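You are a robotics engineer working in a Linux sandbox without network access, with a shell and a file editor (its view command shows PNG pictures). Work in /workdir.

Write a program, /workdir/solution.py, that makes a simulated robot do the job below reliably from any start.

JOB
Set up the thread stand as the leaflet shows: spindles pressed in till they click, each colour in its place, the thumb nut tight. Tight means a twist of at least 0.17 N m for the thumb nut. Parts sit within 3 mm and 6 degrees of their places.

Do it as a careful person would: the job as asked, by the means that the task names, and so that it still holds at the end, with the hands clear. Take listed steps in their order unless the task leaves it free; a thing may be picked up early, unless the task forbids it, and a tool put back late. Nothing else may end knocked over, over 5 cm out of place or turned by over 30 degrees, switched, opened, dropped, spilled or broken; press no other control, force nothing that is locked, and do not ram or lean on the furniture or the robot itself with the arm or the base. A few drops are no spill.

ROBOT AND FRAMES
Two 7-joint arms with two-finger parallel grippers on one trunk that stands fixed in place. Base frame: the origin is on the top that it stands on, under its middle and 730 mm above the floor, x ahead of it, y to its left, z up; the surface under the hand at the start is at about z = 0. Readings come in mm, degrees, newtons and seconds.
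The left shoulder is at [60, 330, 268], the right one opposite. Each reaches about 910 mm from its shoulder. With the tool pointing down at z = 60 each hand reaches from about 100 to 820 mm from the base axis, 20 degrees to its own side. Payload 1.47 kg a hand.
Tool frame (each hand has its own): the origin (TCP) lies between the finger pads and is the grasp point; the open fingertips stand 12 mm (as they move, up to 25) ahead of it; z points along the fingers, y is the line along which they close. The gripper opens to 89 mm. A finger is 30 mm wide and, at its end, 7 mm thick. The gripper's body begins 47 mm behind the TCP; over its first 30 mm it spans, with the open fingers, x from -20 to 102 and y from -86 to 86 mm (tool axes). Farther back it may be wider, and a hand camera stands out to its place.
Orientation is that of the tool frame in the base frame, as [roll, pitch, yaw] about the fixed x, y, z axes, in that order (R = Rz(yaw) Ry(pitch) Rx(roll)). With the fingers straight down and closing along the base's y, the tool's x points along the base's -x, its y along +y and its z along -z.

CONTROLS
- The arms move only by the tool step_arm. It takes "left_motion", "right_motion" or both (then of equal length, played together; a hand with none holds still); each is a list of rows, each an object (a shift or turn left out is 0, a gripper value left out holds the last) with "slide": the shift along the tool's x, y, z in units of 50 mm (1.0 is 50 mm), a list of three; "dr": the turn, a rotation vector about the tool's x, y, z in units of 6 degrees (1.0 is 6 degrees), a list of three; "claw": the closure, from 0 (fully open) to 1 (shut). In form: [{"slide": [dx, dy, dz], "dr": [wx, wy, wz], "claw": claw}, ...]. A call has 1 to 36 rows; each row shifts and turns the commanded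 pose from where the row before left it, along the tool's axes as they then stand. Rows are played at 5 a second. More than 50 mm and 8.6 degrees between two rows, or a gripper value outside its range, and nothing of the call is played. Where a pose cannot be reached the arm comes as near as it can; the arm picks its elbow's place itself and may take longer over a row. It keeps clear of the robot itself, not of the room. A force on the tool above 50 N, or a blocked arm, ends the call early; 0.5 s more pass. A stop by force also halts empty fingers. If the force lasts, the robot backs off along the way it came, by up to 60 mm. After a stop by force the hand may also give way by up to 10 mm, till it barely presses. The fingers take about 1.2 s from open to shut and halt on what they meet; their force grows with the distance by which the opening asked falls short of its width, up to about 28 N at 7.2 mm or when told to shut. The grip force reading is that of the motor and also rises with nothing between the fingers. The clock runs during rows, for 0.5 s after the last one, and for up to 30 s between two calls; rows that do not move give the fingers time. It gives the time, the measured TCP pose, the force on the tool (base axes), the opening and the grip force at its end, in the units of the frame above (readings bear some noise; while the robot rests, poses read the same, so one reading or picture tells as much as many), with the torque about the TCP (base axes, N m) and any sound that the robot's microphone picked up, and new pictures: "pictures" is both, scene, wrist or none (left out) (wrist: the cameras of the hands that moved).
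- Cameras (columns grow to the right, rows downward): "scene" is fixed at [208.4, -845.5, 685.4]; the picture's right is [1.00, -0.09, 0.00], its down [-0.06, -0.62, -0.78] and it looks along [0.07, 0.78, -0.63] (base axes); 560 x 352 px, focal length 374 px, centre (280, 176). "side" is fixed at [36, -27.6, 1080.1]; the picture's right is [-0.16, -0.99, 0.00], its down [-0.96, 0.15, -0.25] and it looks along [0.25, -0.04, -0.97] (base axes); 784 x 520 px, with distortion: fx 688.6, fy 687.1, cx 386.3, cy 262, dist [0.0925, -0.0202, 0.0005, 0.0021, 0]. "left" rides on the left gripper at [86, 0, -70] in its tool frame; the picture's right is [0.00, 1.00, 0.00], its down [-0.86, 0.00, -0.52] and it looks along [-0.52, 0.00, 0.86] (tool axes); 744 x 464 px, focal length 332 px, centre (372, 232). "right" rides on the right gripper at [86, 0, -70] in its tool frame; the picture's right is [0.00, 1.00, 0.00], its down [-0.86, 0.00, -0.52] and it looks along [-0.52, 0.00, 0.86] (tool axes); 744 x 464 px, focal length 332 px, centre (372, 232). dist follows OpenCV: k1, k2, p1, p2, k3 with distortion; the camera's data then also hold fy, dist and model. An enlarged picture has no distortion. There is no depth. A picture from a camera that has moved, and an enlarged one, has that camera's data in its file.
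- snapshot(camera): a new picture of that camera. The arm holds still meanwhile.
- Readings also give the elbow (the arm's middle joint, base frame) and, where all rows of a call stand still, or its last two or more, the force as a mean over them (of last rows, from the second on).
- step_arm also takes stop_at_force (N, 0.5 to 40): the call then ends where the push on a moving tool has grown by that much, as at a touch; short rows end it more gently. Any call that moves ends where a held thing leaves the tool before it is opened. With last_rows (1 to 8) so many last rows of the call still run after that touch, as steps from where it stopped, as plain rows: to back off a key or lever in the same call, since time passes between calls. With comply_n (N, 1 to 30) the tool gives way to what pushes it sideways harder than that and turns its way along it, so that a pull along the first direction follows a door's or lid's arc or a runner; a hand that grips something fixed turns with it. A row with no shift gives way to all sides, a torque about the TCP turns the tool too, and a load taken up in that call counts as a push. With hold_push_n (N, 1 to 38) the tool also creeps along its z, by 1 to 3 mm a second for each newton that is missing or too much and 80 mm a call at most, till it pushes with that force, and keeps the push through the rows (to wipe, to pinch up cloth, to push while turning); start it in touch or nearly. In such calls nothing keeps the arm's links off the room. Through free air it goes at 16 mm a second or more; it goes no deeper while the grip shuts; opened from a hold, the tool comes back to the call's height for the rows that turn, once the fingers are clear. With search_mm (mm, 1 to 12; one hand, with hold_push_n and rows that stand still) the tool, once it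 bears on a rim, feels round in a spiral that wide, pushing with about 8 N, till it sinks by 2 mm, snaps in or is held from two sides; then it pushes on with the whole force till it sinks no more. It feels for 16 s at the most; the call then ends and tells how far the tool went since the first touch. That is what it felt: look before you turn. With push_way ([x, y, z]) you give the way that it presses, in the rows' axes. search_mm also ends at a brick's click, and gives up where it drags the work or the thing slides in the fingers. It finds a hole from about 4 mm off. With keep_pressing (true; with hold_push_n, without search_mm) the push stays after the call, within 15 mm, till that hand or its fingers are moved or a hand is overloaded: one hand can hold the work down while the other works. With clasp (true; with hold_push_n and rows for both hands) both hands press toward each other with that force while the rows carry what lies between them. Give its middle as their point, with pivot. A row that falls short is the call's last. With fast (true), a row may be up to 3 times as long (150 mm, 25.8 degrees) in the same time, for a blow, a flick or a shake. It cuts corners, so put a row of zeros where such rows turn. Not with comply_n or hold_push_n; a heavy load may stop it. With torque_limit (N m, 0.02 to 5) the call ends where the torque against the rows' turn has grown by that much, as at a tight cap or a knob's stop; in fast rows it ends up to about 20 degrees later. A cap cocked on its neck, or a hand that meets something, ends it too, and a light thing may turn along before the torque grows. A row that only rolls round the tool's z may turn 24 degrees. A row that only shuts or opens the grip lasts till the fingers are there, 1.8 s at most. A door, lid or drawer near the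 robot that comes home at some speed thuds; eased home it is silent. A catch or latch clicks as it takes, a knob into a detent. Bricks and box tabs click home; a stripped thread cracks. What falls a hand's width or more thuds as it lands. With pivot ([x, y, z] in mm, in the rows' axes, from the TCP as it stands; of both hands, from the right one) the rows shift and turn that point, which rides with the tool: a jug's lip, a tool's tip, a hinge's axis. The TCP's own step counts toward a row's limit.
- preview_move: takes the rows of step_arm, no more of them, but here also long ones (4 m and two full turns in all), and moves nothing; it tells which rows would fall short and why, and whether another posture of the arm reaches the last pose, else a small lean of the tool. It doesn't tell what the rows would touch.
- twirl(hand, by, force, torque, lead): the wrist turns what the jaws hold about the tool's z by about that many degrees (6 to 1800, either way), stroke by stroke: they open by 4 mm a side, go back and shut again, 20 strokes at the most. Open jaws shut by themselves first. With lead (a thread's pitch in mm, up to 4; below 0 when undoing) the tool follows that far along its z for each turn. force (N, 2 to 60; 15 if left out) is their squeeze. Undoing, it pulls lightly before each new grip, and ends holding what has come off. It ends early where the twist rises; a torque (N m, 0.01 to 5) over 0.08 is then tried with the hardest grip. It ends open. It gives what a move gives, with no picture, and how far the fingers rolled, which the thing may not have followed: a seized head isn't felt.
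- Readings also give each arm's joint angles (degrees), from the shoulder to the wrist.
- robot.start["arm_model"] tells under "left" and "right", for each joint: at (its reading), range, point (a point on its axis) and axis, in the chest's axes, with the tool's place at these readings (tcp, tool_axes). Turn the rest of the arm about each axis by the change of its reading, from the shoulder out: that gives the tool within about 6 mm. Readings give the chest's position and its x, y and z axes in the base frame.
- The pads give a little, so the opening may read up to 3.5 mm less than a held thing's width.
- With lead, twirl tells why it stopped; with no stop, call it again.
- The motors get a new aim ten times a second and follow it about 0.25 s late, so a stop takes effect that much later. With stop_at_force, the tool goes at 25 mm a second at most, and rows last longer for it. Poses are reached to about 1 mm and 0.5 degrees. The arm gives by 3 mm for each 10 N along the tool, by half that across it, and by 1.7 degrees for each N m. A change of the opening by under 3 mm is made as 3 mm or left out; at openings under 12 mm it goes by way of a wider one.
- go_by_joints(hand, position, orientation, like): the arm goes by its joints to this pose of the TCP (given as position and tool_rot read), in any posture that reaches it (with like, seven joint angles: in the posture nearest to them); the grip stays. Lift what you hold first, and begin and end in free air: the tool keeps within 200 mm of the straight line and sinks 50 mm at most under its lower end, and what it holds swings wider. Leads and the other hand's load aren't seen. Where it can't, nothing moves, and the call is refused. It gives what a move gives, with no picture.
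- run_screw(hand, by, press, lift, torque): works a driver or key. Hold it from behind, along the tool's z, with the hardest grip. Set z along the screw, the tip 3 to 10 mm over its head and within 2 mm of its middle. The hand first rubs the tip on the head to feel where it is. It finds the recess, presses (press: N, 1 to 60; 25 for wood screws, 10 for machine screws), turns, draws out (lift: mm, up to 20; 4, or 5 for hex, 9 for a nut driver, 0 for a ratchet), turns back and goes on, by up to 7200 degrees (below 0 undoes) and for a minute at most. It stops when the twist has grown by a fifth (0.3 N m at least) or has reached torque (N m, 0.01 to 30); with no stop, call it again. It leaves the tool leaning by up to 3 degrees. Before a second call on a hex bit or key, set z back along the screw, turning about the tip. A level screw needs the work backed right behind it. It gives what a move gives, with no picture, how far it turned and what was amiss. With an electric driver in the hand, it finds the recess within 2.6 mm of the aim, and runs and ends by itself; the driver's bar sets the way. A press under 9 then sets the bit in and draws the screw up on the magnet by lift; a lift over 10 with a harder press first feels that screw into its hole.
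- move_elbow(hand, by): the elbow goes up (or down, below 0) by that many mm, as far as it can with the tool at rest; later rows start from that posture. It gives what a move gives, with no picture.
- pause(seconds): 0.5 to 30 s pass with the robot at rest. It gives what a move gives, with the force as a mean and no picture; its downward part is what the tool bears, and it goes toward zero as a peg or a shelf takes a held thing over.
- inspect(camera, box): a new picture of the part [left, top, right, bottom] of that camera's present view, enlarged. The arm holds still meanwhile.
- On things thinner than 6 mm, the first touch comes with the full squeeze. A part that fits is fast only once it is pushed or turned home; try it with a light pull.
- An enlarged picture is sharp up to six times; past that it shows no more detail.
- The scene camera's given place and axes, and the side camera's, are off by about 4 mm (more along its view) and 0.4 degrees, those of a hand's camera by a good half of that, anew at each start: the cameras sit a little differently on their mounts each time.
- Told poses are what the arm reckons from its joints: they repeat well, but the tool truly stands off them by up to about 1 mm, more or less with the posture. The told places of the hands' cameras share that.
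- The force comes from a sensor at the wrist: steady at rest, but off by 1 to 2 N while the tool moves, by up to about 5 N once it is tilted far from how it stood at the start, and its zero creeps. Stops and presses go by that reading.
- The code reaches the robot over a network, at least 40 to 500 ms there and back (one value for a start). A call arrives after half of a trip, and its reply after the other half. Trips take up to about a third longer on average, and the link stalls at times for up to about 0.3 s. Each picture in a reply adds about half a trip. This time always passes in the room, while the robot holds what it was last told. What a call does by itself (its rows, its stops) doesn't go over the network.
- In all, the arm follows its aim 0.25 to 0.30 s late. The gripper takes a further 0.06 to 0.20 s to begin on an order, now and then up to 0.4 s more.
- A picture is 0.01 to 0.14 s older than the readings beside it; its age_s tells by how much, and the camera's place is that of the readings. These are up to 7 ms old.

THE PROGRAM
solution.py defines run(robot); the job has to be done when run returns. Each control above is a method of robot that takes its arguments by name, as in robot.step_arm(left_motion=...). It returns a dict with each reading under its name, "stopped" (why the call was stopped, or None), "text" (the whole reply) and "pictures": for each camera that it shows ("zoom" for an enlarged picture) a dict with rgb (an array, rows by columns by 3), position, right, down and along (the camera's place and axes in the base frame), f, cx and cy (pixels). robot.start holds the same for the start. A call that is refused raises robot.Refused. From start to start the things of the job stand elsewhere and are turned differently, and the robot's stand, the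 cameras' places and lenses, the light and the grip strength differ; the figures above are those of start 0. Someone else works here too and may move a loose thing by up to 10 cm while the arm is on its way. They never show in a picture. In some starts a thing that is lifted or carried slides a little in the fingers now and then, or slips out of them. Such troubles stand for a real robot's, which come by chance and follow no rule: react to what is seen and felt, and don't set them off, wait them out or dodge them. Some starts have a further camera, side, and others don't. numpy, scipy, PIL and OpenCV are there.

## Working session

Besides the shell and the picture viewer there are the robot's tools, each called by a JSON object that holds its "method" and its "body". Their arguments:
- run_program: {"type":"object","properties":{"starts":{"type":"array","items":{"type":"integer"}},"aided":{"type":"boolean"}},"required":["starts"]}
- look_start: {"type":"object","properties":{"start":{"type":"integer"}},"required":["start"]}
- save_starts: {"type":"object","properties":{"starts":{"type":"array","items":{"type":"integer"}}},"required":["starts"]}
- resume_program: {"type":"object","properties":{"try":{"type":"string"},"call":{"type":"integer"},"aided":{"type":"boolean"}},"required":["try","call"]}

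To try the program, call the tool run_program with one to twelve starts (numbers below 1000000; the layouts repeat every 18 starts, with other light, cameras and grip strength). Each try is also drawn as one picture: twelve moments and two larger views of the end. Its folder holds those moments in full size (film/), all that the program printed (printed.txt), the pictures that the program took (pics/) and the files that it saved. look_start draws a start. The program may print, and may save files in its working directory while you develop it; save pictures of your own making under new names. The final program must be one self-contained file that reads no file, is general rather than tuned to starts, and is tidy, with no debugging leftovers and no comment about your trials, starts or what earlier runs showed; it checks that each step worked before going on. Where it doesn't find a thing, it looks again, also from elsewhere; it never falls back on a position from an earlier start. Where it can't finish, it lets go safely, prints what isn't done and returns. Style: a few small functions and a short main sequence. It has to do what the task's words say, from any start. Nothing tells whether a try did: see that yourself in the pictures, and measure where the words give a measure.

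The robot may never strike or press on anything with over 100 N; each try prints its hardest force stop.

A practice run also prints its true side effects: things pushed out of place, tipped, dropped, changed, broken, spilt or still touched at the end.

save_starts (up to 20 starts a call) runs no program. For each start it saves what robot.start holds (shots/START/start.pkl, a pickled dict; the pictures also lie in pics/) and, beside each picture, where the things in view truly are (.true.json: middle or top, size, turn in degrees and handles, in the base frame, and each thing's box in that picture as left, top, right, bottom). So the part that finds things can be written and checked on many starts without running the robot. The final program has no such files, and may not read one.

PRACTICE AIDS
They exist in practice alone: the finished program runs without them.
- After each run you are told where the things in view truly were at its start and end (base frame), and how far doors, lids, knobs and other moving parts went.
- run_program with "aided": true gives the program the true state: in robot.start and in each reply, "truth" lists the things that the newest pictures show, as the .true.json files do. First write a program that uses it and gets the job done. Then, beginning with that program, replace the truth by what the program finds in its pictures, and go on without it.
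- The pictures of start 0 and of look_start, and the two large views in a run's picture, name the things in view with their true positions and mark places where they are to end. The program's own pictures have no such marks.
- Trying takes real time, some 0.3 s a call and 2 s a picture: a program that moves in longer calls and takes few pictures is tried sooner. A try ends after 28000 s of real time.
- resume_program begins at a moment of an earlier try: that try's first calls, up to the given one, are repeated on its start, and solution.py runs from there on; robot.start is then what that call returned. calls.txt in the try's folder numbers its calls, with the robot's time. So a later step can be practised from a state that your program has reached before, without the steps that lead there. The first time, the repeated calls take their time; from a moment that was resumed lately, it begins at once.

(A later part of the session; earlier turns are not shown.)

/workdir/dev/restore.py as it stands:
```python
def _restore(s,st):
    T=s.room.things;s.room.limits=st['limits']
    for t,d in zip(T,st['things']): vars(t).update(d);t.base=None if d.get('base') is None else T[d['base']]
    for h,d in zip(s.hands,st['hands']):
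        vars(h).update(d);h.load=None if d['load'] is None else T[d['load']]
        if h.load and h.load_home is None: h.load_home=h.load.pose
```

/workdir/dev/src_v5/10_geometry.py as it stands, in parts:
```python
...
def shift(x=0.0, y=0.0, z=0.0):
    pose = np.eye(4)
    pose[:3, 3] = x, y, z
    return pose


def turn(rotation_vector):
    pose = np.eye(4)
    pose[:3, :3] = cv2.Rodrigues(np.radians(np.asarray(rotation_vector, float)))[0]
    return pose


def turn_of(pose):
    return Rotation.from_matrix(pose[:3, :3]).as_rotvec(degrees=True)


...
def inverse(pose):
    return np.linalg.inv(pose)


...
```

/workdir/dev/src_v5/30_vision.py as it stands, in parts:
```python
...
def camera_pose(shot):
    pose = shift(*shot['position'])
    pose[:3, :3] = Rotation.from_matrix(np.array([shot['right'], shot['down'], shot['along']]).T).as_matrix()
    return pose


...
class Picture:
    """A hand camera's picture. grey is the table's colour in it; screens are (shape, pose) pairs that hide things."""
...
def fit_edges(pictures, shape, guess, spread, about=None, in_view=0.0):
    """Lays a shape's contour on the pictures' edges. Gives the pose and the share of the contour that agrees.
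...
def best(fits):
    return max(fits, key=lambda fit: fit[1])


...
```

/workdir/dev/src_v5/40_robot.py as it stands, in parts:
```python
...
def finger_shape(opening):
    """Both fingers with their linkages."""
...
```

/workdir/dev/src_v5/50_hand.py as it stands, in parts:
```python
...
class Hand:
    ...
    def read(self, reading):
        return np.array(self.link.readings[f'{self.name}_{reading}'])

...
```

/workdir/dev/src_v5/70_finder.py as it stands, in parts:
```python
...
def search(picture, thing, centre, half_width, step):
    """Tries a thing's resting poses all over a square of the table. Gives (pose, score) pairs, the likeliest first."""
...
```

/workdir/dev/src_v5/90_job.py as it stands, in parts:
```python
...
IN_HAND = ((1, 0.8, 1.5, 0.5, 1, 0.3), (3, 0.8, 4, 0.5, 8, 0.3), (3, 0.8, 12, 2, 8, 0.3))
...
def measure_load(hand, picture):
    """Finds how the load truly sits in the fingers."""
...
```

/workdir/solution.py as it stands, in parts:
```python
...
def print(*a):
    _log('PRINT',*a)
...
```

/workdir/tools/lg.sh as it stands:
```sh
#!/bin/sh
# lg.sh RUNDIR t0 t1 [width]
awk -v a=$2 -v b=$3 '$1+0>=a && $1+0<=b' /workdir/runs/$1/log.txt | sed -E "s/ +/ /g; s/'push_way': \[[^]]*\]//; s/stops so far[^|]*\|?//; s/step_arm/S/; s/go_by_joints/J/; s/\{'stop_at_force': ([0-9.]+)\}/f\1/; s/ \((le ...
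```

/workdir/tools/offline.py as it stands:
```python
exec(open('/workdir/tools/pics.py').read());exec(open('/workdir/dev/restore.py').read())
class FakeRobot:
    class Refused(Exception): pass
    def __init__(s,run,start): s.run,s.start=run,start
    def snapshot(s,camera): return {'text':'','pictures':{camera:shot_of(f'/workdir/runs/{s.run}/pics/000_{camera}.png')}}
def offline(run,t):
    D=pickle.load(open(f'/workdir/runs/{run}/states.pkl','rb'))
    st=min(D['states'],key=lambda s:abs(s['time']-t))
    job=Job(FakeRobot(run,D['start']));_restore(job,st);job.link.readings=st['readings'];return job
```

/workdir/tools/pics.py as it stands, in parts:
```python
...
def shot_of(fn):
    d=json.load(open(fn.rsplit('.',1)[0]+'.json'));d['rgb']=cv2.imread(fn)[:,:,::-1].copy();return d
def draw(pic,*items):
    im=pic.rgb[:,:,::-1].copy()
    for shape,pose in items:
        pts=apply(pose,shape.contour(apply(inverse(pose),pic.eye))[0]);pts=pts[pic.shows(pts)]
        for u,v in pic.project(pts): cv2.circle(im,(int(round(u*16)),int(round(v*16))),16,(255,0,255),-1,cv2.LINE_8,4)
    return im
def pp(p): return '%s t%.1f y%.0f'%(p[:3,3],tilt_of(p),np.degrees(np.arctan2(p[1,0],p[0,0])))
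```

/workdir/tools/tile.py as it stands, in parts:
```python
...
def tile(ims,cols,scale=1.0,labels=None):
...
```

```bash
cd /workdir && cat tools/tile.py | head -20; cat tools/pics.py; P=runs/027_start108/pics; ls $P | grep png | sort -n | awk -F_ '$1>=340&&$1<=432' | tr '\n' ' '; python tools/tile.py /tmp/t.png 3 0.7 $(ls $P/*.png | awk -F'[/_]' '$(NF-1)>=345&&$(NF-1)<=369' | sort -t/ -k4 -n)
```

```text
import sys,cv2,numpy as np
def tile(ims,cols,scale=1.0,labels=None):
    ims=[cv2.resize(i,None,fx=scale,fy=scale,interpolation=cv2.INTER_AREA if scale<1 else cv2.INTER_CUBIC) for i in ims]
    h=max(i.shape[0] for i in ims);w=max(i.shape[1] for i in ims)
    rows=(len(ims)+cols-1)//cols
    o=np.zeros((rows*h,cols*w,3),np.uint8)
    for k,i in enumerate(ims):
        o[k//cols*h:k//cols*h+i.shape[0],k%cols*w:k%cols*w+i.shape[1]]=i
        if labels: cv2.putText(o,str(labels[k]),(k%cols*w+4,k//cols*h+16),0,0.5,(0,0,255),1,cv2.LINE_AA)
    return o
if __name__=='__main__':
    out,cols,scale=sys.argv[1],int(sys.argv[2]),float(sys.argv[3])
    fs=sys.argv[4:]
    cv2.imwrite(out,tile([cv2.imread(f) for f in fs],cols,scale,[f.split('/')[-1] for f in fs]))
import sys,json,glob,pickle,time
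sys.path.insert(0,'/workdir/tools')
exec(''.join(open(f).read() for f in sorted(glob.glob('/workdir/src/*.py'))))
from tile import tile
np.set_printoptions(precision=1,suppress=True,linewidth=190)
def shot_of(fn):
    d=json.load(open(fn.rsplit('.',1)[0]+'.json'));d['rgb']=cv2.imread(fn)[:,:,::-1].copy();return d
def draw(pic,*items):
    im=pic.rgb[:,:,::-1].copy()
    for shape,pose in items:
        pts=apply(pose,shape.contour(apply(inverse(pose),pic.eye))[0]);pts=pts[pic.shows(pts)]
        for u,v in pic.project(pts): cv2.circle(im,(int(round(u*16)),int(round(v*16))),16,(255,0,255),-1,cv2.LINE_8,4)
    return im
def pp(p): return '%s t%.1f y%.0f'%(p[:3,3],tilt_of(p),np.degrees(np.arctan2(p[1,0],p[0,0])))
340_zoom.png 343_right.png 344_zoom.png 352_zoom.png 353_zoom.png 363_zoom.png 366_right.png 367_zoom.png 376_zoom.png 377_zoom.png 386_zoom.png 392_left.png 393_zoom.png 401_zoom.png 402_zoom.png 408_zoom.png 409_zoom.png 414_zoom.png 415_zoom.png 428_zoom.png 429_zoom.png 
```

View /tmp/t.png

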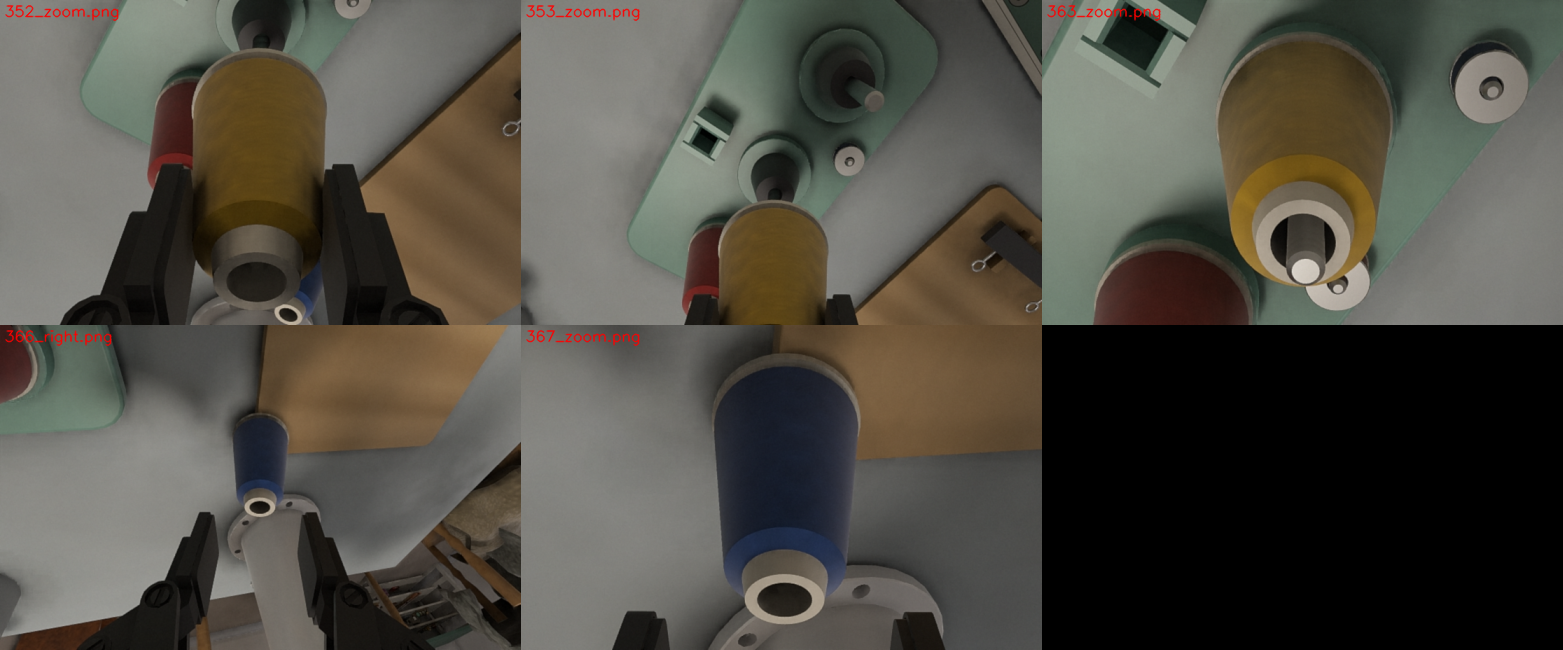

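```bash
cd /workdir && P=runs/027_start108/pics; ls $P | grep png | sort -n | awk -F_ '$1>=390&&$1<=500' | tr '\n' ' '; python tools/tile.py /tmp/t.png 3 0.7 $P/{392_left,393_zoom,401_zoom,402_zoom,408_zoom,409_zoom,414_zoom,415_zoom,428_zoom}.png
```

```text
392_left.png 393_zoom.png 401_zoom.png 402_zoom.png 408_zoom.png 409_zoom.png 414_zoom.png 415_zoom.png 428_zoom.png 429_zoom.png 443_zoom.png 444_zoom.png 458_zoom.png 459_zoom.png 466_zoom.png 467_zoom.png 477_zoom.png 481_zoom.png 484_zoom.png 488_zoom.png 491_zoom.png 492_zoom.png 494_zoom.png 495_zoom.png 496_zoom.png 500_zoom.png 
```

View /tmp/t.png

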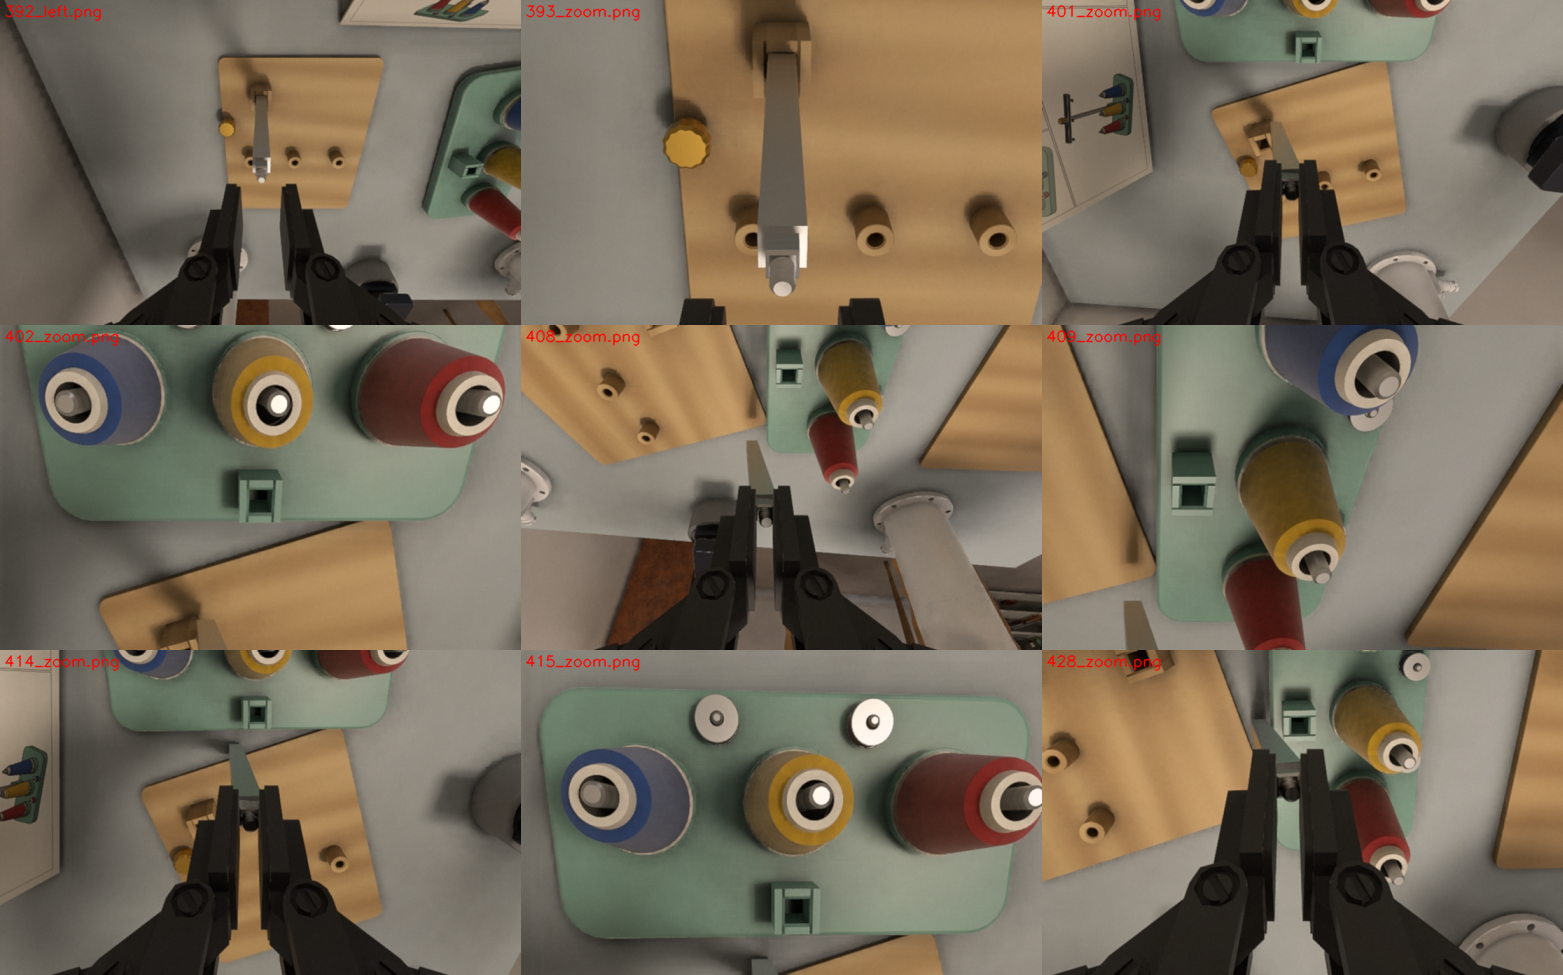

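```bash
cd /workdir && cat > dev/probe.py <<'EOF'
def run(robot):
    print([l for l in robot.start['text'].split('\n') if not l.startswith(('right','chest'))])
    r=robot.snapshot(camera='left')
    r2=robot.inspect(camera='left',box=[280,120,464,300])
    r3=robot.snapshot(camera='scene')
    T=r['truth']; T=T['things'] if isinstance(T,dict) else T
    for t in T:
        if 'mast' in t['name'] or 'board' in t['name']: print({k:v for k,v in t.items() if k in('name','centre','yaw','tilt')})
    print(robot.pause(seconds=1)['left_force'])
EOF
cp dev/probe.py solution.py
```

```text
(no output)
```

{"method": "resume_program", "body": {"try": "027_start108", "call": 351, "aided": true}}

```text
start 108: the program ran to its end; ended at 649 s after 4 calls; force stops 0; side effects: stand mast is still touched; picture: runs/029_start108/film.png
truly, at the start (base frame, mm): thread stand base middle [315.0, -98.0, 25.0], turned 9.0 degrees; cone holder middle [374.0, 68.0, 21.0], turned -92.0 degrees; red thread cone middle [321.0, -353.0, 47.0], turned 18.0 degrees; cone holder middle [424.0, 161.0, 25.0], turned 49.0 degrees; yellow thread cone middle [307.0, -447.0, 47.0], turned -84.0 degrees; cone holder middle [247.0, 234.0, 25.0], turned -112.0 degrees; blue thread cone middle [189.0, -266.0, 45.0], turned -175.0 degrees; red bobbin middle [188.0, -436.0, 11.0], turned 166.0 degrees; blue bobbin middle [278.0, -280.0, 14.0], turned 57.0 degrees; mast middle [405.0, 240.0, 107.0], turned -90.0 degrees; thread guide bar middle [397.0, -359.0, 25.0], turned -84.0 degrees; spindle middle [310.0, 255.0, 58.0], turned -90.0 degrees; spindle middle [310.0, 190.0, 58.0], turned -90.0 degrees; spindle middle [310.0, 125.0, 58.0], turned -90.0 degrees; thumb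 nut middle [362.0, 287.0, 19.0], turned -64.0 degrees; parts board middle [325.0, 190.0, 21.0], turned -90.0 degrees
truly, at the end (base frame, mm): thread stand base middle [315.0, -98.0, 25.0], turned 9.0 degrees; cone holder middle [317.0, -108.0, 49.0], turned -100.0 degrees; red thread cone middle [243.0, -118.0, 71.0], turned 80.0 degrees; cone holder middle [243.0, -118.0, 49.0], turned 21.0 degrees; yellow thread cone middle [317.0, -106.0, 71.0], turned -10.0 degrees; cone holder middle [391.0, -96.0, 49.0], turned -127.0 degrees; blue thread cone middle [391.0, -96.0, 71.0], turned -148.0 degrees; red bobbin middle [285.0, -150.0, 26.0], turned -104.0 degrees; blue bobbin middle [359.0, -139.0, 26.0], turned 116.0 degrees; mast middle [405.0, 240.0, 110.0], turned -90.0 degrees; thread guide bar middle [397.0, -359.0, 25.0], turned -84.0 degrees; spindle middle [391.0, -96.0, 70.0], turned -101.0 degrees; spindle middle [317.0, -108.0, 70.0], turned -135.0 degrees; spindle middle [242.0, -119.0, 70.0], turned -116.0 degrees; thumb nut middle [362.0, 287.0, 19.0], turned -64.0 degrees; parts board middle [325.0, 190.0, 21.0], turned -90.0 degrees
['time: 646.4', 'left_position: [405.6, 240.2, 219.5]', 'left_tool_rot: [180.0, -0.1, 0.1]', 'left_force: [-0.6, 0.2, -0.5]', 'left_wrist_torque: [-0.05, -0.1, -0.01]', 'left_opening: 8.1', 'left_grip_force: 24.7', 'left_joint angles: [-17.2, -24.5, 28.8, 139.2, 12.9, 63.0, 3.5]', 'left_elbow: [-7.8, 282.0, 554.0]', "left joints allow a turn about the tool's z of: [190.0, -220.0]"]
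{'name': 'mast', 'centre': [405.0, 240.0, 109.0], 'yaw': -90.0, 'tilt': 0}
{'name': 'parts board', 'centre': [325.0, 190.0, 21.0], 'yaw': -90.0, 'tilt': 0}
[-0.7, 0.3, -1.2]
```

```bash
cd /workdir && ls runs/029_start108/pics | tail -8; python tools/tile.py /tmp/t.png 2 1 $(ls runs/029_start108/pics/*.png | sort -t/ -k4 -n | tail -3 | head -2); grep -n "MAST\|SPINDLE\|RACK" src/20_models.py; tools/lg.sh 028_start108 625 680 170
```

```text
399_left.json
399_left.png
400_zoom.json
400_zoom.png
401_scene.json
401_scene.png
12:RACK_SPINDLES = ((-15, -65), (-15, 0), (-15, 65))
13:RACK_MAST = (80, 50)
26:RACK = Shape(
27:    block((-125, 125), (-105, 105), (0, BOARD_TOP), 10), post(RACK_MAST, 12.6, (BOARD_TOP, 42)),
28:    *[drum(BOARD_TOP, 30, 10, at=at, count=24) for at in RACK_SPINDLES], spacing=4)
36:SPINDLE = Shape(drum(1, 99, 4, count=24), drum(0, 1, 3, 4, count=24), drum(99, 100, 4, 3, count=24), spacing=2)
40:MAST = Shape(post((0, 0), 6, (0, 180.4)), post((0, 0), 4, (180.4, 188)),
 625.9 fit 149 confirm CONE ag 0.87 [391.2 -95. 32.1] t0.1 y9 moved [1. 1. 0.6] turned [0. 0. 0.4] 0.5s
 625.9 fit 150 confirm CONE ag 0.87 [391.3 -95. 32.4] t0.2 y9 moved [ 0.4 0.1 -1. ] turned [-0.1 -0. 0.4] 0.5s
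 625.9 confirm blue cone True [391.4 -94.9 32.4] t0.0 y9 err [-0.6 0.1 0.4] tilt 0 offset [1.3 0.9 0.9] t0.1 y-4
 625.9 PLAN mast place [406.2 239.6 8. ] t0.0 y0 0.1s left pitch 0 [ 0. -0. 167.1] w 12 costs 0.18 0.07 [-20. -27. 30. 134. 14. 70. 2.]
 628.8 S left 1 [356.3 371.8 380.6] F [-0.7 0.4 -0.6] T [-0.08, -0.13, -0.02] o 20.00 
 631.1 J right 0 [ 305.2 -502.6 380. ] F [-0.5 0.1 0.2] T [0.0, -0.09, 0.0] o 43.30 [-35. -44. 0. 132. 0. 80. -0.] 
 633.5 J left 0 [406.1 240. 255.3] F [-0.3 0.4 -0.2] T [-0.08, -0.05, 0.0] o 20.00 [-20. -27. 30. 134. 14. 70. 2.] 
 634.7 fit 151 confirm MAST ag 0.83 [406.5 239.9 8.2] t0.2 y0 moved [-0.1 0.4 0.2] turned [-0. -0.2 0.1] 0.4s
 634.7 confirm mast True [406.5 239.9 8.2] t0.2 y0 err [ 1.1 -0. 0.2] tilt 0
 637.2 S left 1 [405.5 239.9 240.1] F [-0.2 0.4 -0.2] T [-0.07, -0.03, 0.0] o 20.00 
 641.4 S left 17 f5 [405.6 240.8 175.3] F [-0.6 0.4 -0.1] T [-0.08, -0.1, 0.0] o 20.00 
 642.7 S left 1 [405.6 240.7 175.5] F [-0.7 0.2 -0.2] T [-0.07, -0.13, -0.01] o 11.80 
 645.5 S left 6 [405.9 239.4 219.3] F [-0.2 0.1 -1.3] T [-0.03, -0.04, -0.01] o 11.80 
 648.1 J left 0 [308.4 -55.5 232.7] F [-0.5 0.4 -1. ] T [-0.08, -0.08, -0.01] o 11.80 [ 57. -2. 0. 118. 0. 64. -24.] 
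 649.2 S left 2 [323.6 -34.3 232. ] F [-0.7 0.3 -1. ] T [-0.06, -0.11, 0.0] o 11.80 
 650.4 fit 152 measure_load MAST ag 0.91 [322.9 -34.7 65.3] t0.3 y9 moved [-0.1 0.9 0.4] turned [ 0.1 0.5 -0. ] 0.4s
 650.4 fit 153 measure_load MAST ag 0.90 [322.9 -34.6 65.1] t0.4 y9 moved [-0.1 1.1 0.2] turned [ 0. 0.5 -0. ] 0.3s
 650.4 fit 154 measure_load MAST ag 0.91 [322.9 -34.6 65. ] t0.4 y9 moved [-0.1 1.2 0.2] turned [0. 0.5 0. ] 0.3s
 650.4 fit 155 measure_hosts STAND ag 0.78 [315.6 -98.9 -0.2] t0.1 y9 moved [ 1.1 -1.2 0.3] turned [-0. 0. 0.2] 0.9s
 655.0 S left 6 [309. -57.5 225.6] F [-0.4 0.3 -0.7] T [-0.06, -0.07, 0.0] o 11.80 
 656.3 S left 3 f4 [308.7 -56.9 219.6] F [-0.8 0.3 -1.1] T [-0.06, -0.12, -0.01] o 11.80 
 658.7 S left 10 f3.5 [308.7 -56.9 213.7] F [-0.6 0.3 -1.2] T [-0.04, -0.02, 0.0] o 11.80 stopped in row 8: FORCE
 658.7 lower mast (23, 1, 3.5) False [-0.6 0.2 27. ]
 660.5 S left 5 f6 [308.8 -57.4 210.5] F [-0.8 0.4 -0.7] T [-0.02, -0.05, -0.02] o 11.80 
 660.5 lower mast (23, 1, 6) True [-0.5 -0.3 23.8]
 661.9 S left 3 f6 [308.6 -57.1 198.5] F [-0.5 0.8 -1.1] T [-0.13, -0.06, 0.0] o 11.80 
 661.9 lower mast (12,) True [-0.4 0. 11.8]
 665.6 S left 17 f4 [308.9 -57.3 187.1] F [-1. 0.1 0.2] T [-0.01, -0.09, 0.0] o 11.80 stopped in row 15: FORCE
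 665.6 lower mast (-5,) False [-0.4 -0.2 0.4]
 666.7 S left 1 [308.9 -57.3 187.1] F [-0.8 0. -0.2] T [-0.02, -0.12, 0.0] o 20.00 
 668.9 S left 7 [308.9 -57. 267.4] F [-0.5 0.4 -0.1] T [-0.07, -0.07, -0.01] o 20.00 
 670.0 fit 156 confirm MAST ag 0.85 [309.3 -57.7 19.9] t0.3 y9 moved [ 0. -0. 0.1] turned [-0.2 -0.1 -0.3] 0.4s
 670.0 fit 157 confirm MAST ag 0.85 [309.3 -57.8 20.2] t0.3 y9 moved [ 0.4 -0.2 -0. ] turned [-0.1 -0.1 -0.2] 0.3s
 670.0 confirm mast True [309.3 -57.7 19.9] t0.3 y9 err [ 0.2 -1.2 -0.1] tilt 0 offset [ 0.1 -0.4 0.1] t0.2 y-0
 672.4 S left 1 [308.9 -57.1 267. ] F [-0.5 0.3 -0.1] T [-0.05, -0.07, -0.02] o 0.00 
 673.4 J left 0 [309.4 -56.5 258. ] F [-0.3 0.4 -0.2] T [-0.07, -0.05, -0.01] o 0.00 [ 57. -3. 0. 115. 0. 67. -24.] 
 677.1 S left 31 f5 [309.6 -56.8 241.5] F [-0.4 0.5 0.4] T [-0.07, -0.08, 0.0] o 0.00 stopped in row 15: FORCE
 678.2 S left 2 [309.5 -56.4 288.4] F [-0.2 0.2 -0.6] T [-0.04, -0.03, -0.01] o 0.00 
 678.2 PLAN guide bar place [ 407.7 -357.3 21.9] t4.0 y-84 0.1s right pitch 0 [-25. -0. 26.3] w 20 costs 9.00 0.47 [ -9. -3. 0. 147. 0. 40. 75.]
 679.9 S right 1 [ 305.2 -501.9 380.2] F [-0.7 0. -0.1] T [0.02, -0.13, 0.02] o 28.10 
```

View /tmp/t.png

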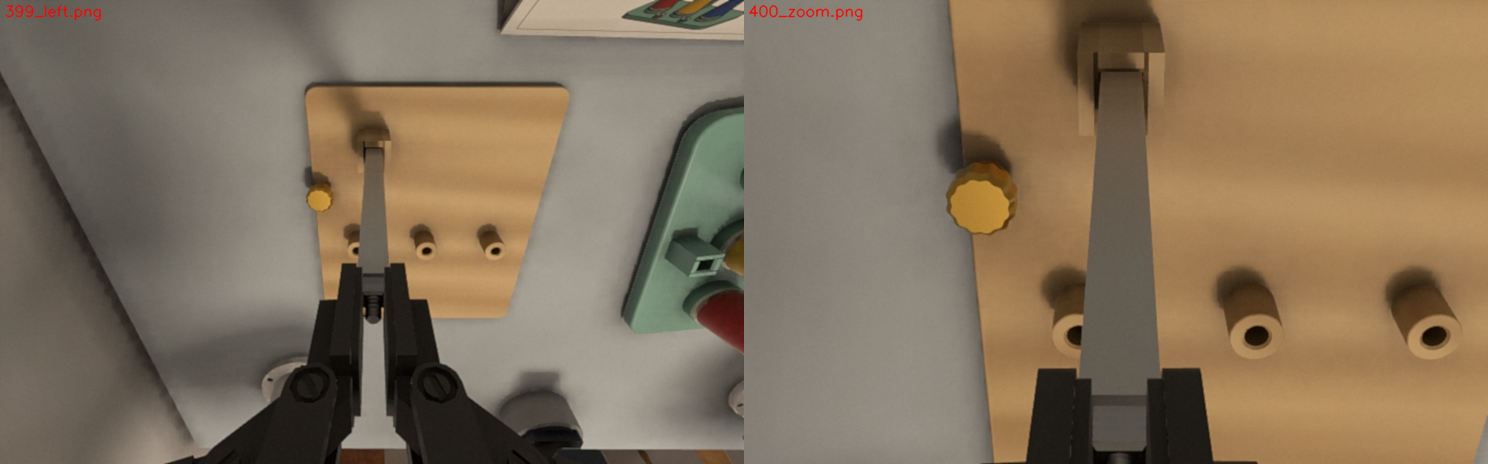

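```bash
cd /workdir
cat > /tmp/s.py <<'EOF'
import re,glob,collections
import numpy as np
D=collections.defaultdict(list);slips=[]
for f in sorted(glob.glob('/workdir/runs/0[12][0-9]_start*/log.txt')):
    name=None;state=0
    L=open(f).read().split('\n')
    for i,l in enumerate(L):
        m=re.search(r'PLAN (.*?) (place|rest) .* w (\d+) costs',l)
        if m and state<3: name=m.group(1).split()[-1];w=int(m.group(3));state=1;continue
        m=re.search(r' o ([\d.]+)',l)
        if not m or 'pause' in l: continue
        o=float(m.group(1))
        if state in(1,2) and "'stop_at_force': 5" in l: state=2;hand=l.split()[2];continue
        if state==2:
            state=3 if abs(o-w)<=4.5 else 0;o0=o;lo=o;k=0;t0=float(l.split()[0]);continue
        if state==3 and l.split()[2]==hand:
            k+=1
            if o>o0+3 or o<3 or 'left the tool' in l or 'twirl' in l:
                state=0;D[name].append((min(o0,w)-lo,o0-w,f.split('/')[-2],t0))
                if (o<3 or 'left the tool' in l) and 'twirl' not in l: slips.append((name,k,l.split()[1],round(float(l.split()[0])-t0,1),o,f.split('/')[-2]))
            else: lo=min(lo,o)
for n,v in D.items():
    a=np.array([x[:2] for x in v]);print(n,len(v),np.percentile(a[:,0],[50,90,99]).round(1),np.percentile(a[:,1],[0,50,100]).round(1),[(round(x[0],1),*x[2:]) for x in v if x[0]>1.2])
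print(collections.Counter(s[0] for s in slips));print([s for s in slips if s[0]=='mast'])
EOF
python /tmp/s.py; sed -n 30,48p src/20_models.py; grep -n "def finger_shape" -B8 -A22 src/40_robot.py
```

```text
bobbin 86 [0.  0.8 1.3] [-1.9 -0.7 -0.1] [(1.3, '019_start58', 177.1), (1.6, '019_start70', 370.2), (1.3, '025_start94', 230.5)]
spindle 112 [0. 0. 0.] [-0.1  0.   0.2] []
holder 110 [0.  0.4 1.4] [-2.4 -1.  -0.2] [(1.5, '019_start69', 426.1), (1.4, '020_start86', 465.1)]
cone 133 [0.  0.4 2. ] [-0.9 -0.2  1.1] [(1.2, '019_start0', 579.2), (1.2, '019_start81', 670.0), (1.4, '020_start84', 589.0), (1.3, '020_start85', 578.3), (1.9, '025_start89', 511.6), (2.1, '025_start90', 717.6), (2.4, '025_start99', 225.0)]
mast 36 [0. 0. 0.] [-0.2  0.   0.2] []
bar 38 [0.  0.  0.1] [-0.2  0.   0.5] []
nut 39 [0.  0.  0.3] [-0.7 -0.1  0.3] []
Counter({'cone': 7, 'mast': 1, 'nut': 1, 'spindle': 1, 'holder': 1})
[('mast', 2, 'go_by_joints', 4.7, 0.0, '019_start0')]
             *[block((74, 113), (y - 4.5, y + 4.5), (BOARD_TOP, 20)) for y in (-55, 55)], spacing=4)
SHEET = shift(z=8) @ turn(-60 * Y)
LEAFLET = Shape(block((11.5, 78), (-169, -32), (0, 0.1), 12, SHEET),
                block((0, 297), (-210, 210), (-2, 0), 0, SHEET), spacing=8)
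BOBBIN = Shape(drum(0.8, 10.8, 9.9), drum(0, 0.8, 10.45), drum(10.8, 11.6, 10.45),
               marks=[rim(11.6, 3.3), rim(0, 3.3, facing=-1)], bare=2)
SPINDLE = Shape(drum(1, 99, 4, count=24), drum(0, 1, 3, 4, count=24), drum(99, 100, 4, 3, count=24), spacing=2)
HOLDER = Shape(drum(0, 34, 17.1, 12), marks=[rim(34, 4.45)])
CONE = Shape(drum(5.5, 70.7, 24, 15.7), drum(0, 5.5, 25.1, 24.1), drum(70.7, 78, 11.25, 10.05),
             marks=[rim(78, 6.8)], bare=2)
MAST = Shape(post((0, 0), 6, (0, 180.4)), post((0, 0), 4, (180.4, 188)),
             drum(188, 196.4, 3, count=16), drum(196.4, 198, 3, 2, count=16),
             marks=[rim(0, 6.05, count=80, square=True)], spacing=3)
BAR = Shape(block((-92, 92), (-10, 10), (0, 8)), *[drum(4, 5, 5.7, at=(x, -27.2), count=24) for x, _ in SEATS],
            marks=[rim(8, 4.4, square=True)], spacing=3)
NUT = Shape(drum(10.8, 18.9, 11.3), drum(0, 10.8, 7.95), drum(18.9, 21.1, 11.3, 9.75), true_to=0.9)
16-
17-
18-def tip_reach(opening):
19-    """How far the fingertips stand ahead of the TCP."""
20-    return np.interp(opening, (0, 12, 25, 40, 60, 75, 89), (24.4, 25.1, 25.1, 24, 20.9, 17.2, 12.3))
21-
22-
23-@lru_cache(None)
24:def finger_shape(opening):
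25-    """Both fingers with their linkages."""
26-    tip, half = tip_reach(opening), opening / 2
27-    links = ((15, (half, half + 7), (tip - 45, tip)), (8, (half, half + 14), (tip - 45, tip - 9)),
28-             (15, (half + 2, half + 21), (tip - 56, tip - 36)), (15, (8 + half / 2, half + 20), (-60, tip - 52)),
29-             (8, (half + 5, half + 40), (-60, tip - 50)), (8, (20, 54 + 0.8 * half), (-100, tip - 59)))
30-    return Shape(*[block((-x, x), side * np.array(ys), zs) for side in (-1, 1) for x, ys, zs in links], spacing=3)
31-
32-
33-@lru_cache(None)
34-def hand_shape(*openings):
35-    """The gripper with its camera, and with its fingers at each of the openings."""
36-    square = np.array([(1, 1), (-1, 1), (-1, -1), (1, -1)])
37-    body = Solid(square * (37, 46), square * (21, 51), -150, -47)
38-    return Shape(*[solid for opening in openings for solid in finger_shape(opening).solids], body,
39-                 drum(-290, -150, 42, count=16), block((-10, 10), (35, 56), (-176, -154)),
40-                 block((-56, -20), (-18, 18), (-122, -85)), block((74, 110), (-14, 14), (-105, -68)),
41-                 block((20, 80), (-7, 7), (-132, -92)), spacing=5)
42-
43-
44-class Chain:
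45-    """An arm's kinematics."""
46-
```

```bash
cd /workdir && P=runs/027_start108/pics; ls $P | grep png | sort -n | awk -F_ '$1>=500&&$1<=600' | tr '\n' ' '; python tools/tile.py /tmp/t.png 3 0.7 $P/{466,477,481,484,488,491,500}_zoom.png $(ls $P/*.png | sort -t/ -k4 -n | tail -3 | head -2)
```

```text
500_zoom.png 504_zoom.png 507_zoom.png 510_zoom.png 511_zoom.png 513_zoom.png 514_zoom.png 515_zoom.png 519_zoom.png 523_zoom.png 526_zoom.png 529_zoom.png 530_zoom.png 532_zoom.png 533_zoom.png 534_zoom.png 537_zoom.png 541_zoom.png 544_zoom.png 547_zoom.png 548_zoom.png 550_zoom.png 551_zoom.png 552_zoom.png 555_zoom.png 559_zoom.png 562_zoom.png 565_zoom.png 566_zoom.png 567_zoom.png 568_zoom.png 570_zoom.png 573_zoom.png 577_zoom.png 580_zoom.png 585_zoom.png 586_zoom.png 588_zoom.png 589_zoom.png 590_zoom.png 593_zoom.png 597_zoom.png 600_zoom.png 
```

View /tmp/t.png

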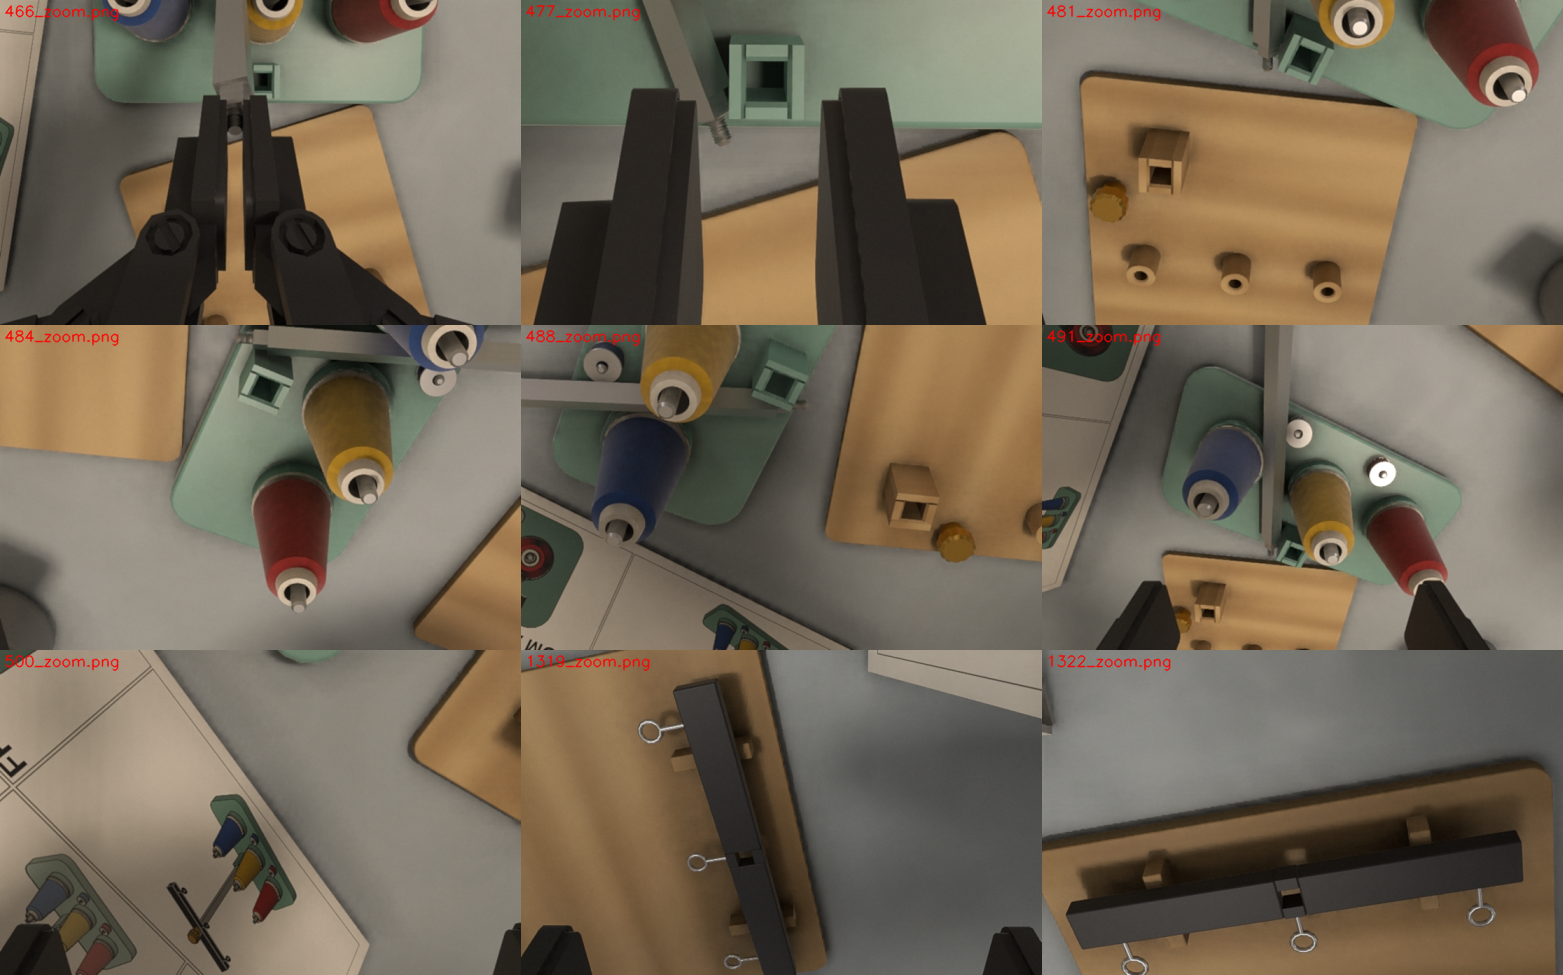

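```bash
cd /workdir && sed -n 95,260p src/30_vision.py; cat > /tmp/s.py <<'EOF'
import re,glob,collections
import numpy as np
D=collections.defaultdict(dict)
for f in sorted(glob.glob('/workdir/runs/0[12][0-9]_start*/log.txt')):
    if f.split('/')[-2]<'019':continue
    for l in open(f):
        m=re.search(r'([\d.]+) +fit (\d+) measure_load (\w+) ag ([\d.]+)',l)
        if m:
            k=(f.split('/')[-2],m.group(1));d=D[m.group(3)];d[k]=max(d.get(k,0),float(m.group(4)))
for n,d in D.items():
    a=np.array(list(d.values()));print(n,len(a),np.percentile(a,[0,2,10,50]).round(2),[(k,v) for k,v in d.items() if v<.66][:8])
EOF
python /tmp/s.py
```

```text
    def contour(self, shape, pose):
        """A shape's contour points and their directions, thinned out where an edge is seen nearly end on."""
        eye = apply(inverse(pose), self.eye)
        points, directions = shape.contour(eye)
        spans = np.minimum(norm(np.cross(directions, unit(points - eye))) / 0.3, 1)
        kept = np.diff(np.floor(np.cumsum(spans)), prepend=0) > 0
        return apply(pose, points[kept]), directions[kept] @ pose[:3, :3].T

    def shown_contour(self, shape, pose):
        points, directions = self.contour(shape, pose)
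        shown = self.shows(points)
        return points[shown], directions[shown]

    def on_level(self, pixels, height):
        """Where the rays through the pixels meet a level plane."""
        flat = (np.asarray(pixels, float) - self.centre) / self.focal
        rays = np.concatenate([flat, np.ones_like(flat[..., :1])], -1) @ self.camera[:3, :3].T
        return self.eye + rays * (height - self.eye[2]) / np.minimum(rays[..., 2:], -0.05)

    def scale(self, point):
        """Pixels per mm at a point."""
        return self.focal / max((point - self.eye) @ self.camera[:3, 2], 20)

    def shows(self, points, border=3):
        pixels = self.project(points)
        shown = ((pixels > border) & (pixels < self.size - 1 - border)).all(-1)
        for shape, pose in self.screens:
            shown[shown] = ~shape.hides(apply(inverse(pose), self.eye), apply(inverse(pose), points[shown]))
        return shown

    @cached_property
    def uncovered(self):
        """A mask of all but the screens."""
        pixels = np.dstack(np.meshgrid(*[np.arange(1.5, length, 4) for length in self.size]))
        mask = self.shows(self.on_level(pixels.reshape(-1, 2), PLATE_TOP + 2), 0).reshape(pixels.shape[:2])
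        return cv2.erode(mask.astype(np.uint8).repeat(4, 0).repeat(4, 1), np.ones((5, 5), np.uint8))

    def edges_near(self, pixels, normals, reach):
        """How far along each normal the likeliest edge lies, and how clear it is (0 to 1)."""
        steps = np.arange(-np.ceil(reach) - 2, np.ceil(reach) + 3)
        lines = pixels[:, None] + steps[:, None] * normals[:, None]
        along = (normals[:, ::-1] * [1, -1])[:, None]
        tones = np.mean([sample(self.tones, lines + k * along) for k in (-1.5, 0, 1.5)], 0)
        slope = norm(tones[:, 2:] - tones[:, :-2])
        before, peak, after, steps = slope[:, :-2], slope[:, 1:-1], slope[:, 2:], steps[2:-2]
        clearness = np.clip((peak - 0.02) / 0.06, 0, None) * ((peak >= before) & (peak > after))
        best = np.arange(len(pixels)), (np.sqrt(clearness) * np.exp(-1.5 * (steps / reach) ** 2)).argmax(1)
        fraction = (before - after)[best] / np.minimum(2 * (before - 2 * peak + after)[best], -1e-6)
        return steps[best[1]] + np.clip(fraction, -1, 1), np.minimum(clearness[best], 1)


@dataclass
class Match:
    """Contour points of a shape, paired with edges in a picture."""
    points: np.ndarray
    pixels: np.ndarray
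    normals: np.ndarray
    weights: np.ndarray
    tolerance: float

    def misses(self, picture, pose, camera=None):
        seen = picture.project(apply(pose, self.points), camera)
        return ((seen - self.pixels) * self.normals).sum(1) / self.tolerance


def match_edges(picture, shape, pose, reach):
    points, directions = picture.shown_contour(shape, pose)
    pixels, normals = picture.project(points), picture.normals(points, directions)
    reach = max(reach * picture.scale(apply(pose, shape.middle)), 2)
    offsets, clearness = picture.edges_near(pixels, normals, reach) if len(points) else np.zeros((2, 0))
    tolerance = reach / 3
    weights = np.sqrt(clearness / (1 + (offsets / tolerance) ** 2))
    return Match(apply(inverse(pose), points), pixels + offsets[:, None] * normals, normals, weights, tolerance)


def scatter_scores(picture, shape, guess, spread, about):
    """How well the contour lies on edges after each of many small moves away from the guess."""
    points, directions = (some(rows, 120) for rows in picture.shown_contour(shape, guess))
    local, moves = apply(inverse(about), points), (SCATTER * spread)[:, None]
    moved = apply(about, local + moves[..., :3] + np.cross(np.radians(moves[..., 3:]), local))
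    edges = picture.edge_maps(0.2 * max(spread[:3]) * picture.scale(apply(guess, shape.middle)))
    return edges[(picture.ways(points, directions), *picture.cells(moved))].sum(1)


def fit_edges(pictures, shape, guess, spread, about=None, in_view=0.0):
    """Lays a shape's contour on the pictures' edges. Gives the pose and the share of the contour that agrees.

    spread says how far the pose may be from the guess: three shifts and three turns in the frame about, else in
    the base's axes at the shape's middle. What is missing from the share in_view counts as not agreeing.
    """
    def pose_at(values):
        move, rotation = (values * spread).reshape(2, 3)
        return about @ shift(*move) @ turn(rotation) @ inverse(about) @ guess

    def refined(values, reach):
        def residuals(values):
            pose = pose_at(values)
            return np.concatenate([m.weights * m.misses(p, pose) for p, m in zip(pictures, matches)] + [3 * values])

        for near in np.maximum(np.geomspace(reach, 0.7 * shape.true_to, 4 + int(2 * reach)), shape.true_to):
            matches = [match_edges(picture, shape, pose_at(values), near) for picture in pictures]
            values = gauss_newton(residuals, values)
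        weights = np.concatenate([m.weights for m in matches])
        return pose_at(values), (weights > 0.5).sum() / max(len(weights), in_view * whole, 30)

    about = shift(*apply(guess, shape.middle)) if about is None else about
    whole = sum(len(picture.contour(shape, guess)[0]) for picture in pictures)
    scores = sum(scatter_scores(picture, shape, guess, spread, about) for picture in pictures)
    return best([refined(np.zeros(6), 3)] + [refined(values, 1.5) for values in SCATTER[np.argsort(-scores)[:3]]])


def best(fits):
    return max(fits, key=lambda fit: fit[1])


def gauss_newton(residuals, values, step=1e-3):
    now = residuals(values)
    slopes = np.array([(residuals(values + step * axis) - now) / step for axis in np.eye(len(values))]).T
    return values - np.linalg.lstsq(slopes, now, rcond=None)[0]


def fit_mount(pictures, shape, guess):
    """From pictures of one shape taken from several sides: the camera's offset on its mount, and the shape's pose."""
    spread = np.array([3, 3, 3, 0.3, 0.3, 0.3, 5, 5, 0.5, 0.1, 0.1, 3])

    def poses_at(values):
        move, rotation, *nudge = (values * spread).reshape(4, 3)
        return shift(*move) @ turn(rotation), nudged(guess, *nudge)

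    def residuals(values):
        offset, pose = poses_at(values)
        misses = [m.weights * m.misses(p, pose, p.camera @ offset) for p, m in zip(pictures, matches)]
        return np.concatenate(misses + [10 * values])

    matches = [match_edges(p, shape, fit_edges([p], shape, guess, LOOSE)[0], 0.5) for p in pictures]
    values = np.zeros(12)
    for _ in range(3):
        values = gauss_newton(residuals, values)
    return poses_at(values)
BOBBIN 87 [0.78 0.8  0.82 0.88] []
SPINDLE 117 [0.47 0.7  0.8  0.86] [(('019_start50', '480.7'), 0.47), (('019_start50', '485.9'), 0.47)]
HOLDER 109 [0.89 0.93 0.94 0.97] []
CONE 114 [0.74 0.81 0.83 0.86] []
MAST 44 [0.78 0.81 0.82 0.88] []
BAR 35 [0.77 0.77 0.8  0.83] []
NUT 35 [0.87 0.87 0.87 0.91] []
```

```bash
cd /workdir && cat > /tmp/a.py <<'EOF'
exec(open('/workdir/tools/offline.py').read())
job=offline('028_start108',645.5)
hand=job.hands[0];room=job.room;part=hand.load
print(part.name,pp(hand.load_pose))
ims=[]
def pic(n,opening=8):
    shot=shot_of(f'/workdir/runs/027_start108/pics/{n}_zoom.png')
    tool = camera_pose(shot) @ inverse(hand.told_mount)
    return Picture(shot, tool @ hand.mount, hand.grey, [(finger_shape(opening), tool)]),tool
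lp0=hand.load_pose.copy()
for n in (401,408,414,428,443,458,466):
    P,tool=pic(n)
    guess=tool@hand.load_pose
    fits=[fit_edges([P], part.shape, guess, spread, tool @ shift(z=15)) for spread in IN_HAND]
    measure_load(hand,P)
    a=fit_edges([P], part.shape, tool@hand.load_pose, IN_HAND[0], tool @ shift(z=15))[1]
    print(n,[round(f[1],2) for f in fits],round(a,2),hand.load_pose[:3,3],turn_of(hand.load_pose@inverse(lp0)))
    t=time.time()
    F=[]
    for drop,sw in product((0,20,40),(0,15,-15,30,-30)):
        g=tool@shift(z=20)@turn(sw*Y)@shift(z=-20)@lp0@shift(z=-drop)
        F.append(fit_edges([P],part.shape,g,IN_HAND[2],tool@shift(z=15),in_view=.3))
    b=best(F);print('   wide',round(b[1],2),(inverse(tool)@b[0])[:3,3],turn_of(inverse(tool)@b[0]@inverse(lp0)),round(time.time()-t,1),np.round([f[1] for f in F],2).tolist())
    ims+=[draw(P,(part.shape,tool@hand.load_pose)),draw(P,(part.shape,b[0]))]
cv2.imwrite('/tmp/t.png',tile([i[:,200:560] for i in ims],7,0.62))
EOF
python /tmp/a.py
```

```text
mast [  0.6   0.  167.3] t179.8 y-0
401 [np.float64(0.21), np.float64(0.38), np.float64(0.41)] 0.42 [ 35.9   3.3 155.3] [-0.8 14.1  0. ]
   wide 0.85 [-69.1 -15.3 197.6] [  4.7 -21.5  -0.6] 3.1 [0.41, 0.38, 0.38, 0.24, 0.5, 0.55, 0.39, 0.53, 0.3, 0.68, 0.39, 0.39, 0.85, 0.29, 0.62]
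408 [np.float64(0.21), np.float64(0.19), np.float64(0.35)] 0.38 [ 21.8  10.8 181.9] [-3.8  8.4 -0.4]
   wide 0.89 [-60.3 -12.8 198.2] [  3.8 -19.2  -0.5] 3.1 [0.59, 0.42, 0.64, 0.29, 0.43, 0.38, 0.32, 0.83, 0.32, 0.5, 0.84, 0.43, 0.89, 0.3, 0.73]
414 [np.float64(0.2), np.float64(0.4), np.float64(0.39)] 0.46 [-20.9  10.6 184.2] [-3.7 -6.2 -0.9]
   wide 0.86 [-70.1 -12.3 199.5] [  3.8 -21.4  -0.5] 3.3 [0.26, 0.23, 0.4, 0.22, 0.48, 0.49, 0.28, 0.62, 0.27, 0.67, 0.51, 0.3, 0.86, 0.37, 0.62]
428 [np.float64(0.23), np.float64(0.48), np.float64(0.6)] 0.59 [-80.   11.3 182.8] [ -3.5 -28.4  -1.5]
   wide 0.59 [-121.6   -1.2  167.7] [  0.4 -40.2  -0.1] 3.7 [0.42, 0.14, 0.46, 0.14, 0.48, 0.5, 0.36, 0.56, 0.34, 0.57, 0.46, 0.41, 0.48, 0.34, 0.59]
443 [np.float64(0.55), np.float64(0.56), np.float64(0.58)] 0.57 [-87.6  11.3 179.6] [ -3.3 -30.9  -1.6]
   wide 0.62 [-101.3    0.7  163.4] [ -0.5 -37.2   0.1] 3.4 [0.34, 0.32, 0.35, 0.33, 0.35, 0.34, 0.34, 0.44, 0.27, 0.62, 0.39, 0.39, 0.48, 0.34, 0.57]
458 [np.float64(0.5), np.float64(0.52), np.float64(0.51)] 0.6 [-90.2  10.7 180. ] [ -3.2 -32.2  -1.6]
   wide 0.56 [-116.8   -0.7  175.7] [  0.1 -38.8  -0. ] 3.1 [0.38, 0.39, 0.31, 0.28, 0.32, 0.46, 0.47, 0.5, 0.48, 0.41, 0.46, 0.51, 0.53, 0.47, 0.56]
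466 [np.float64(0.59), np.float64(0.61), np.float64(0.61)] 0.59 [-91.   10.5 179.5] [ -3.1 -32.5  -1.7]
   wide 0.53 [-118.8    0.5  174.3] [ -0.4 -39.7   0.1] 3.4 [0.33, 0.31, 0.34, 0.33, 0.41, 0.38, 0.41, 0.46, 0.31, 0.42, 0.4, 0.49, 0.49, 0.39, 0.53]
```

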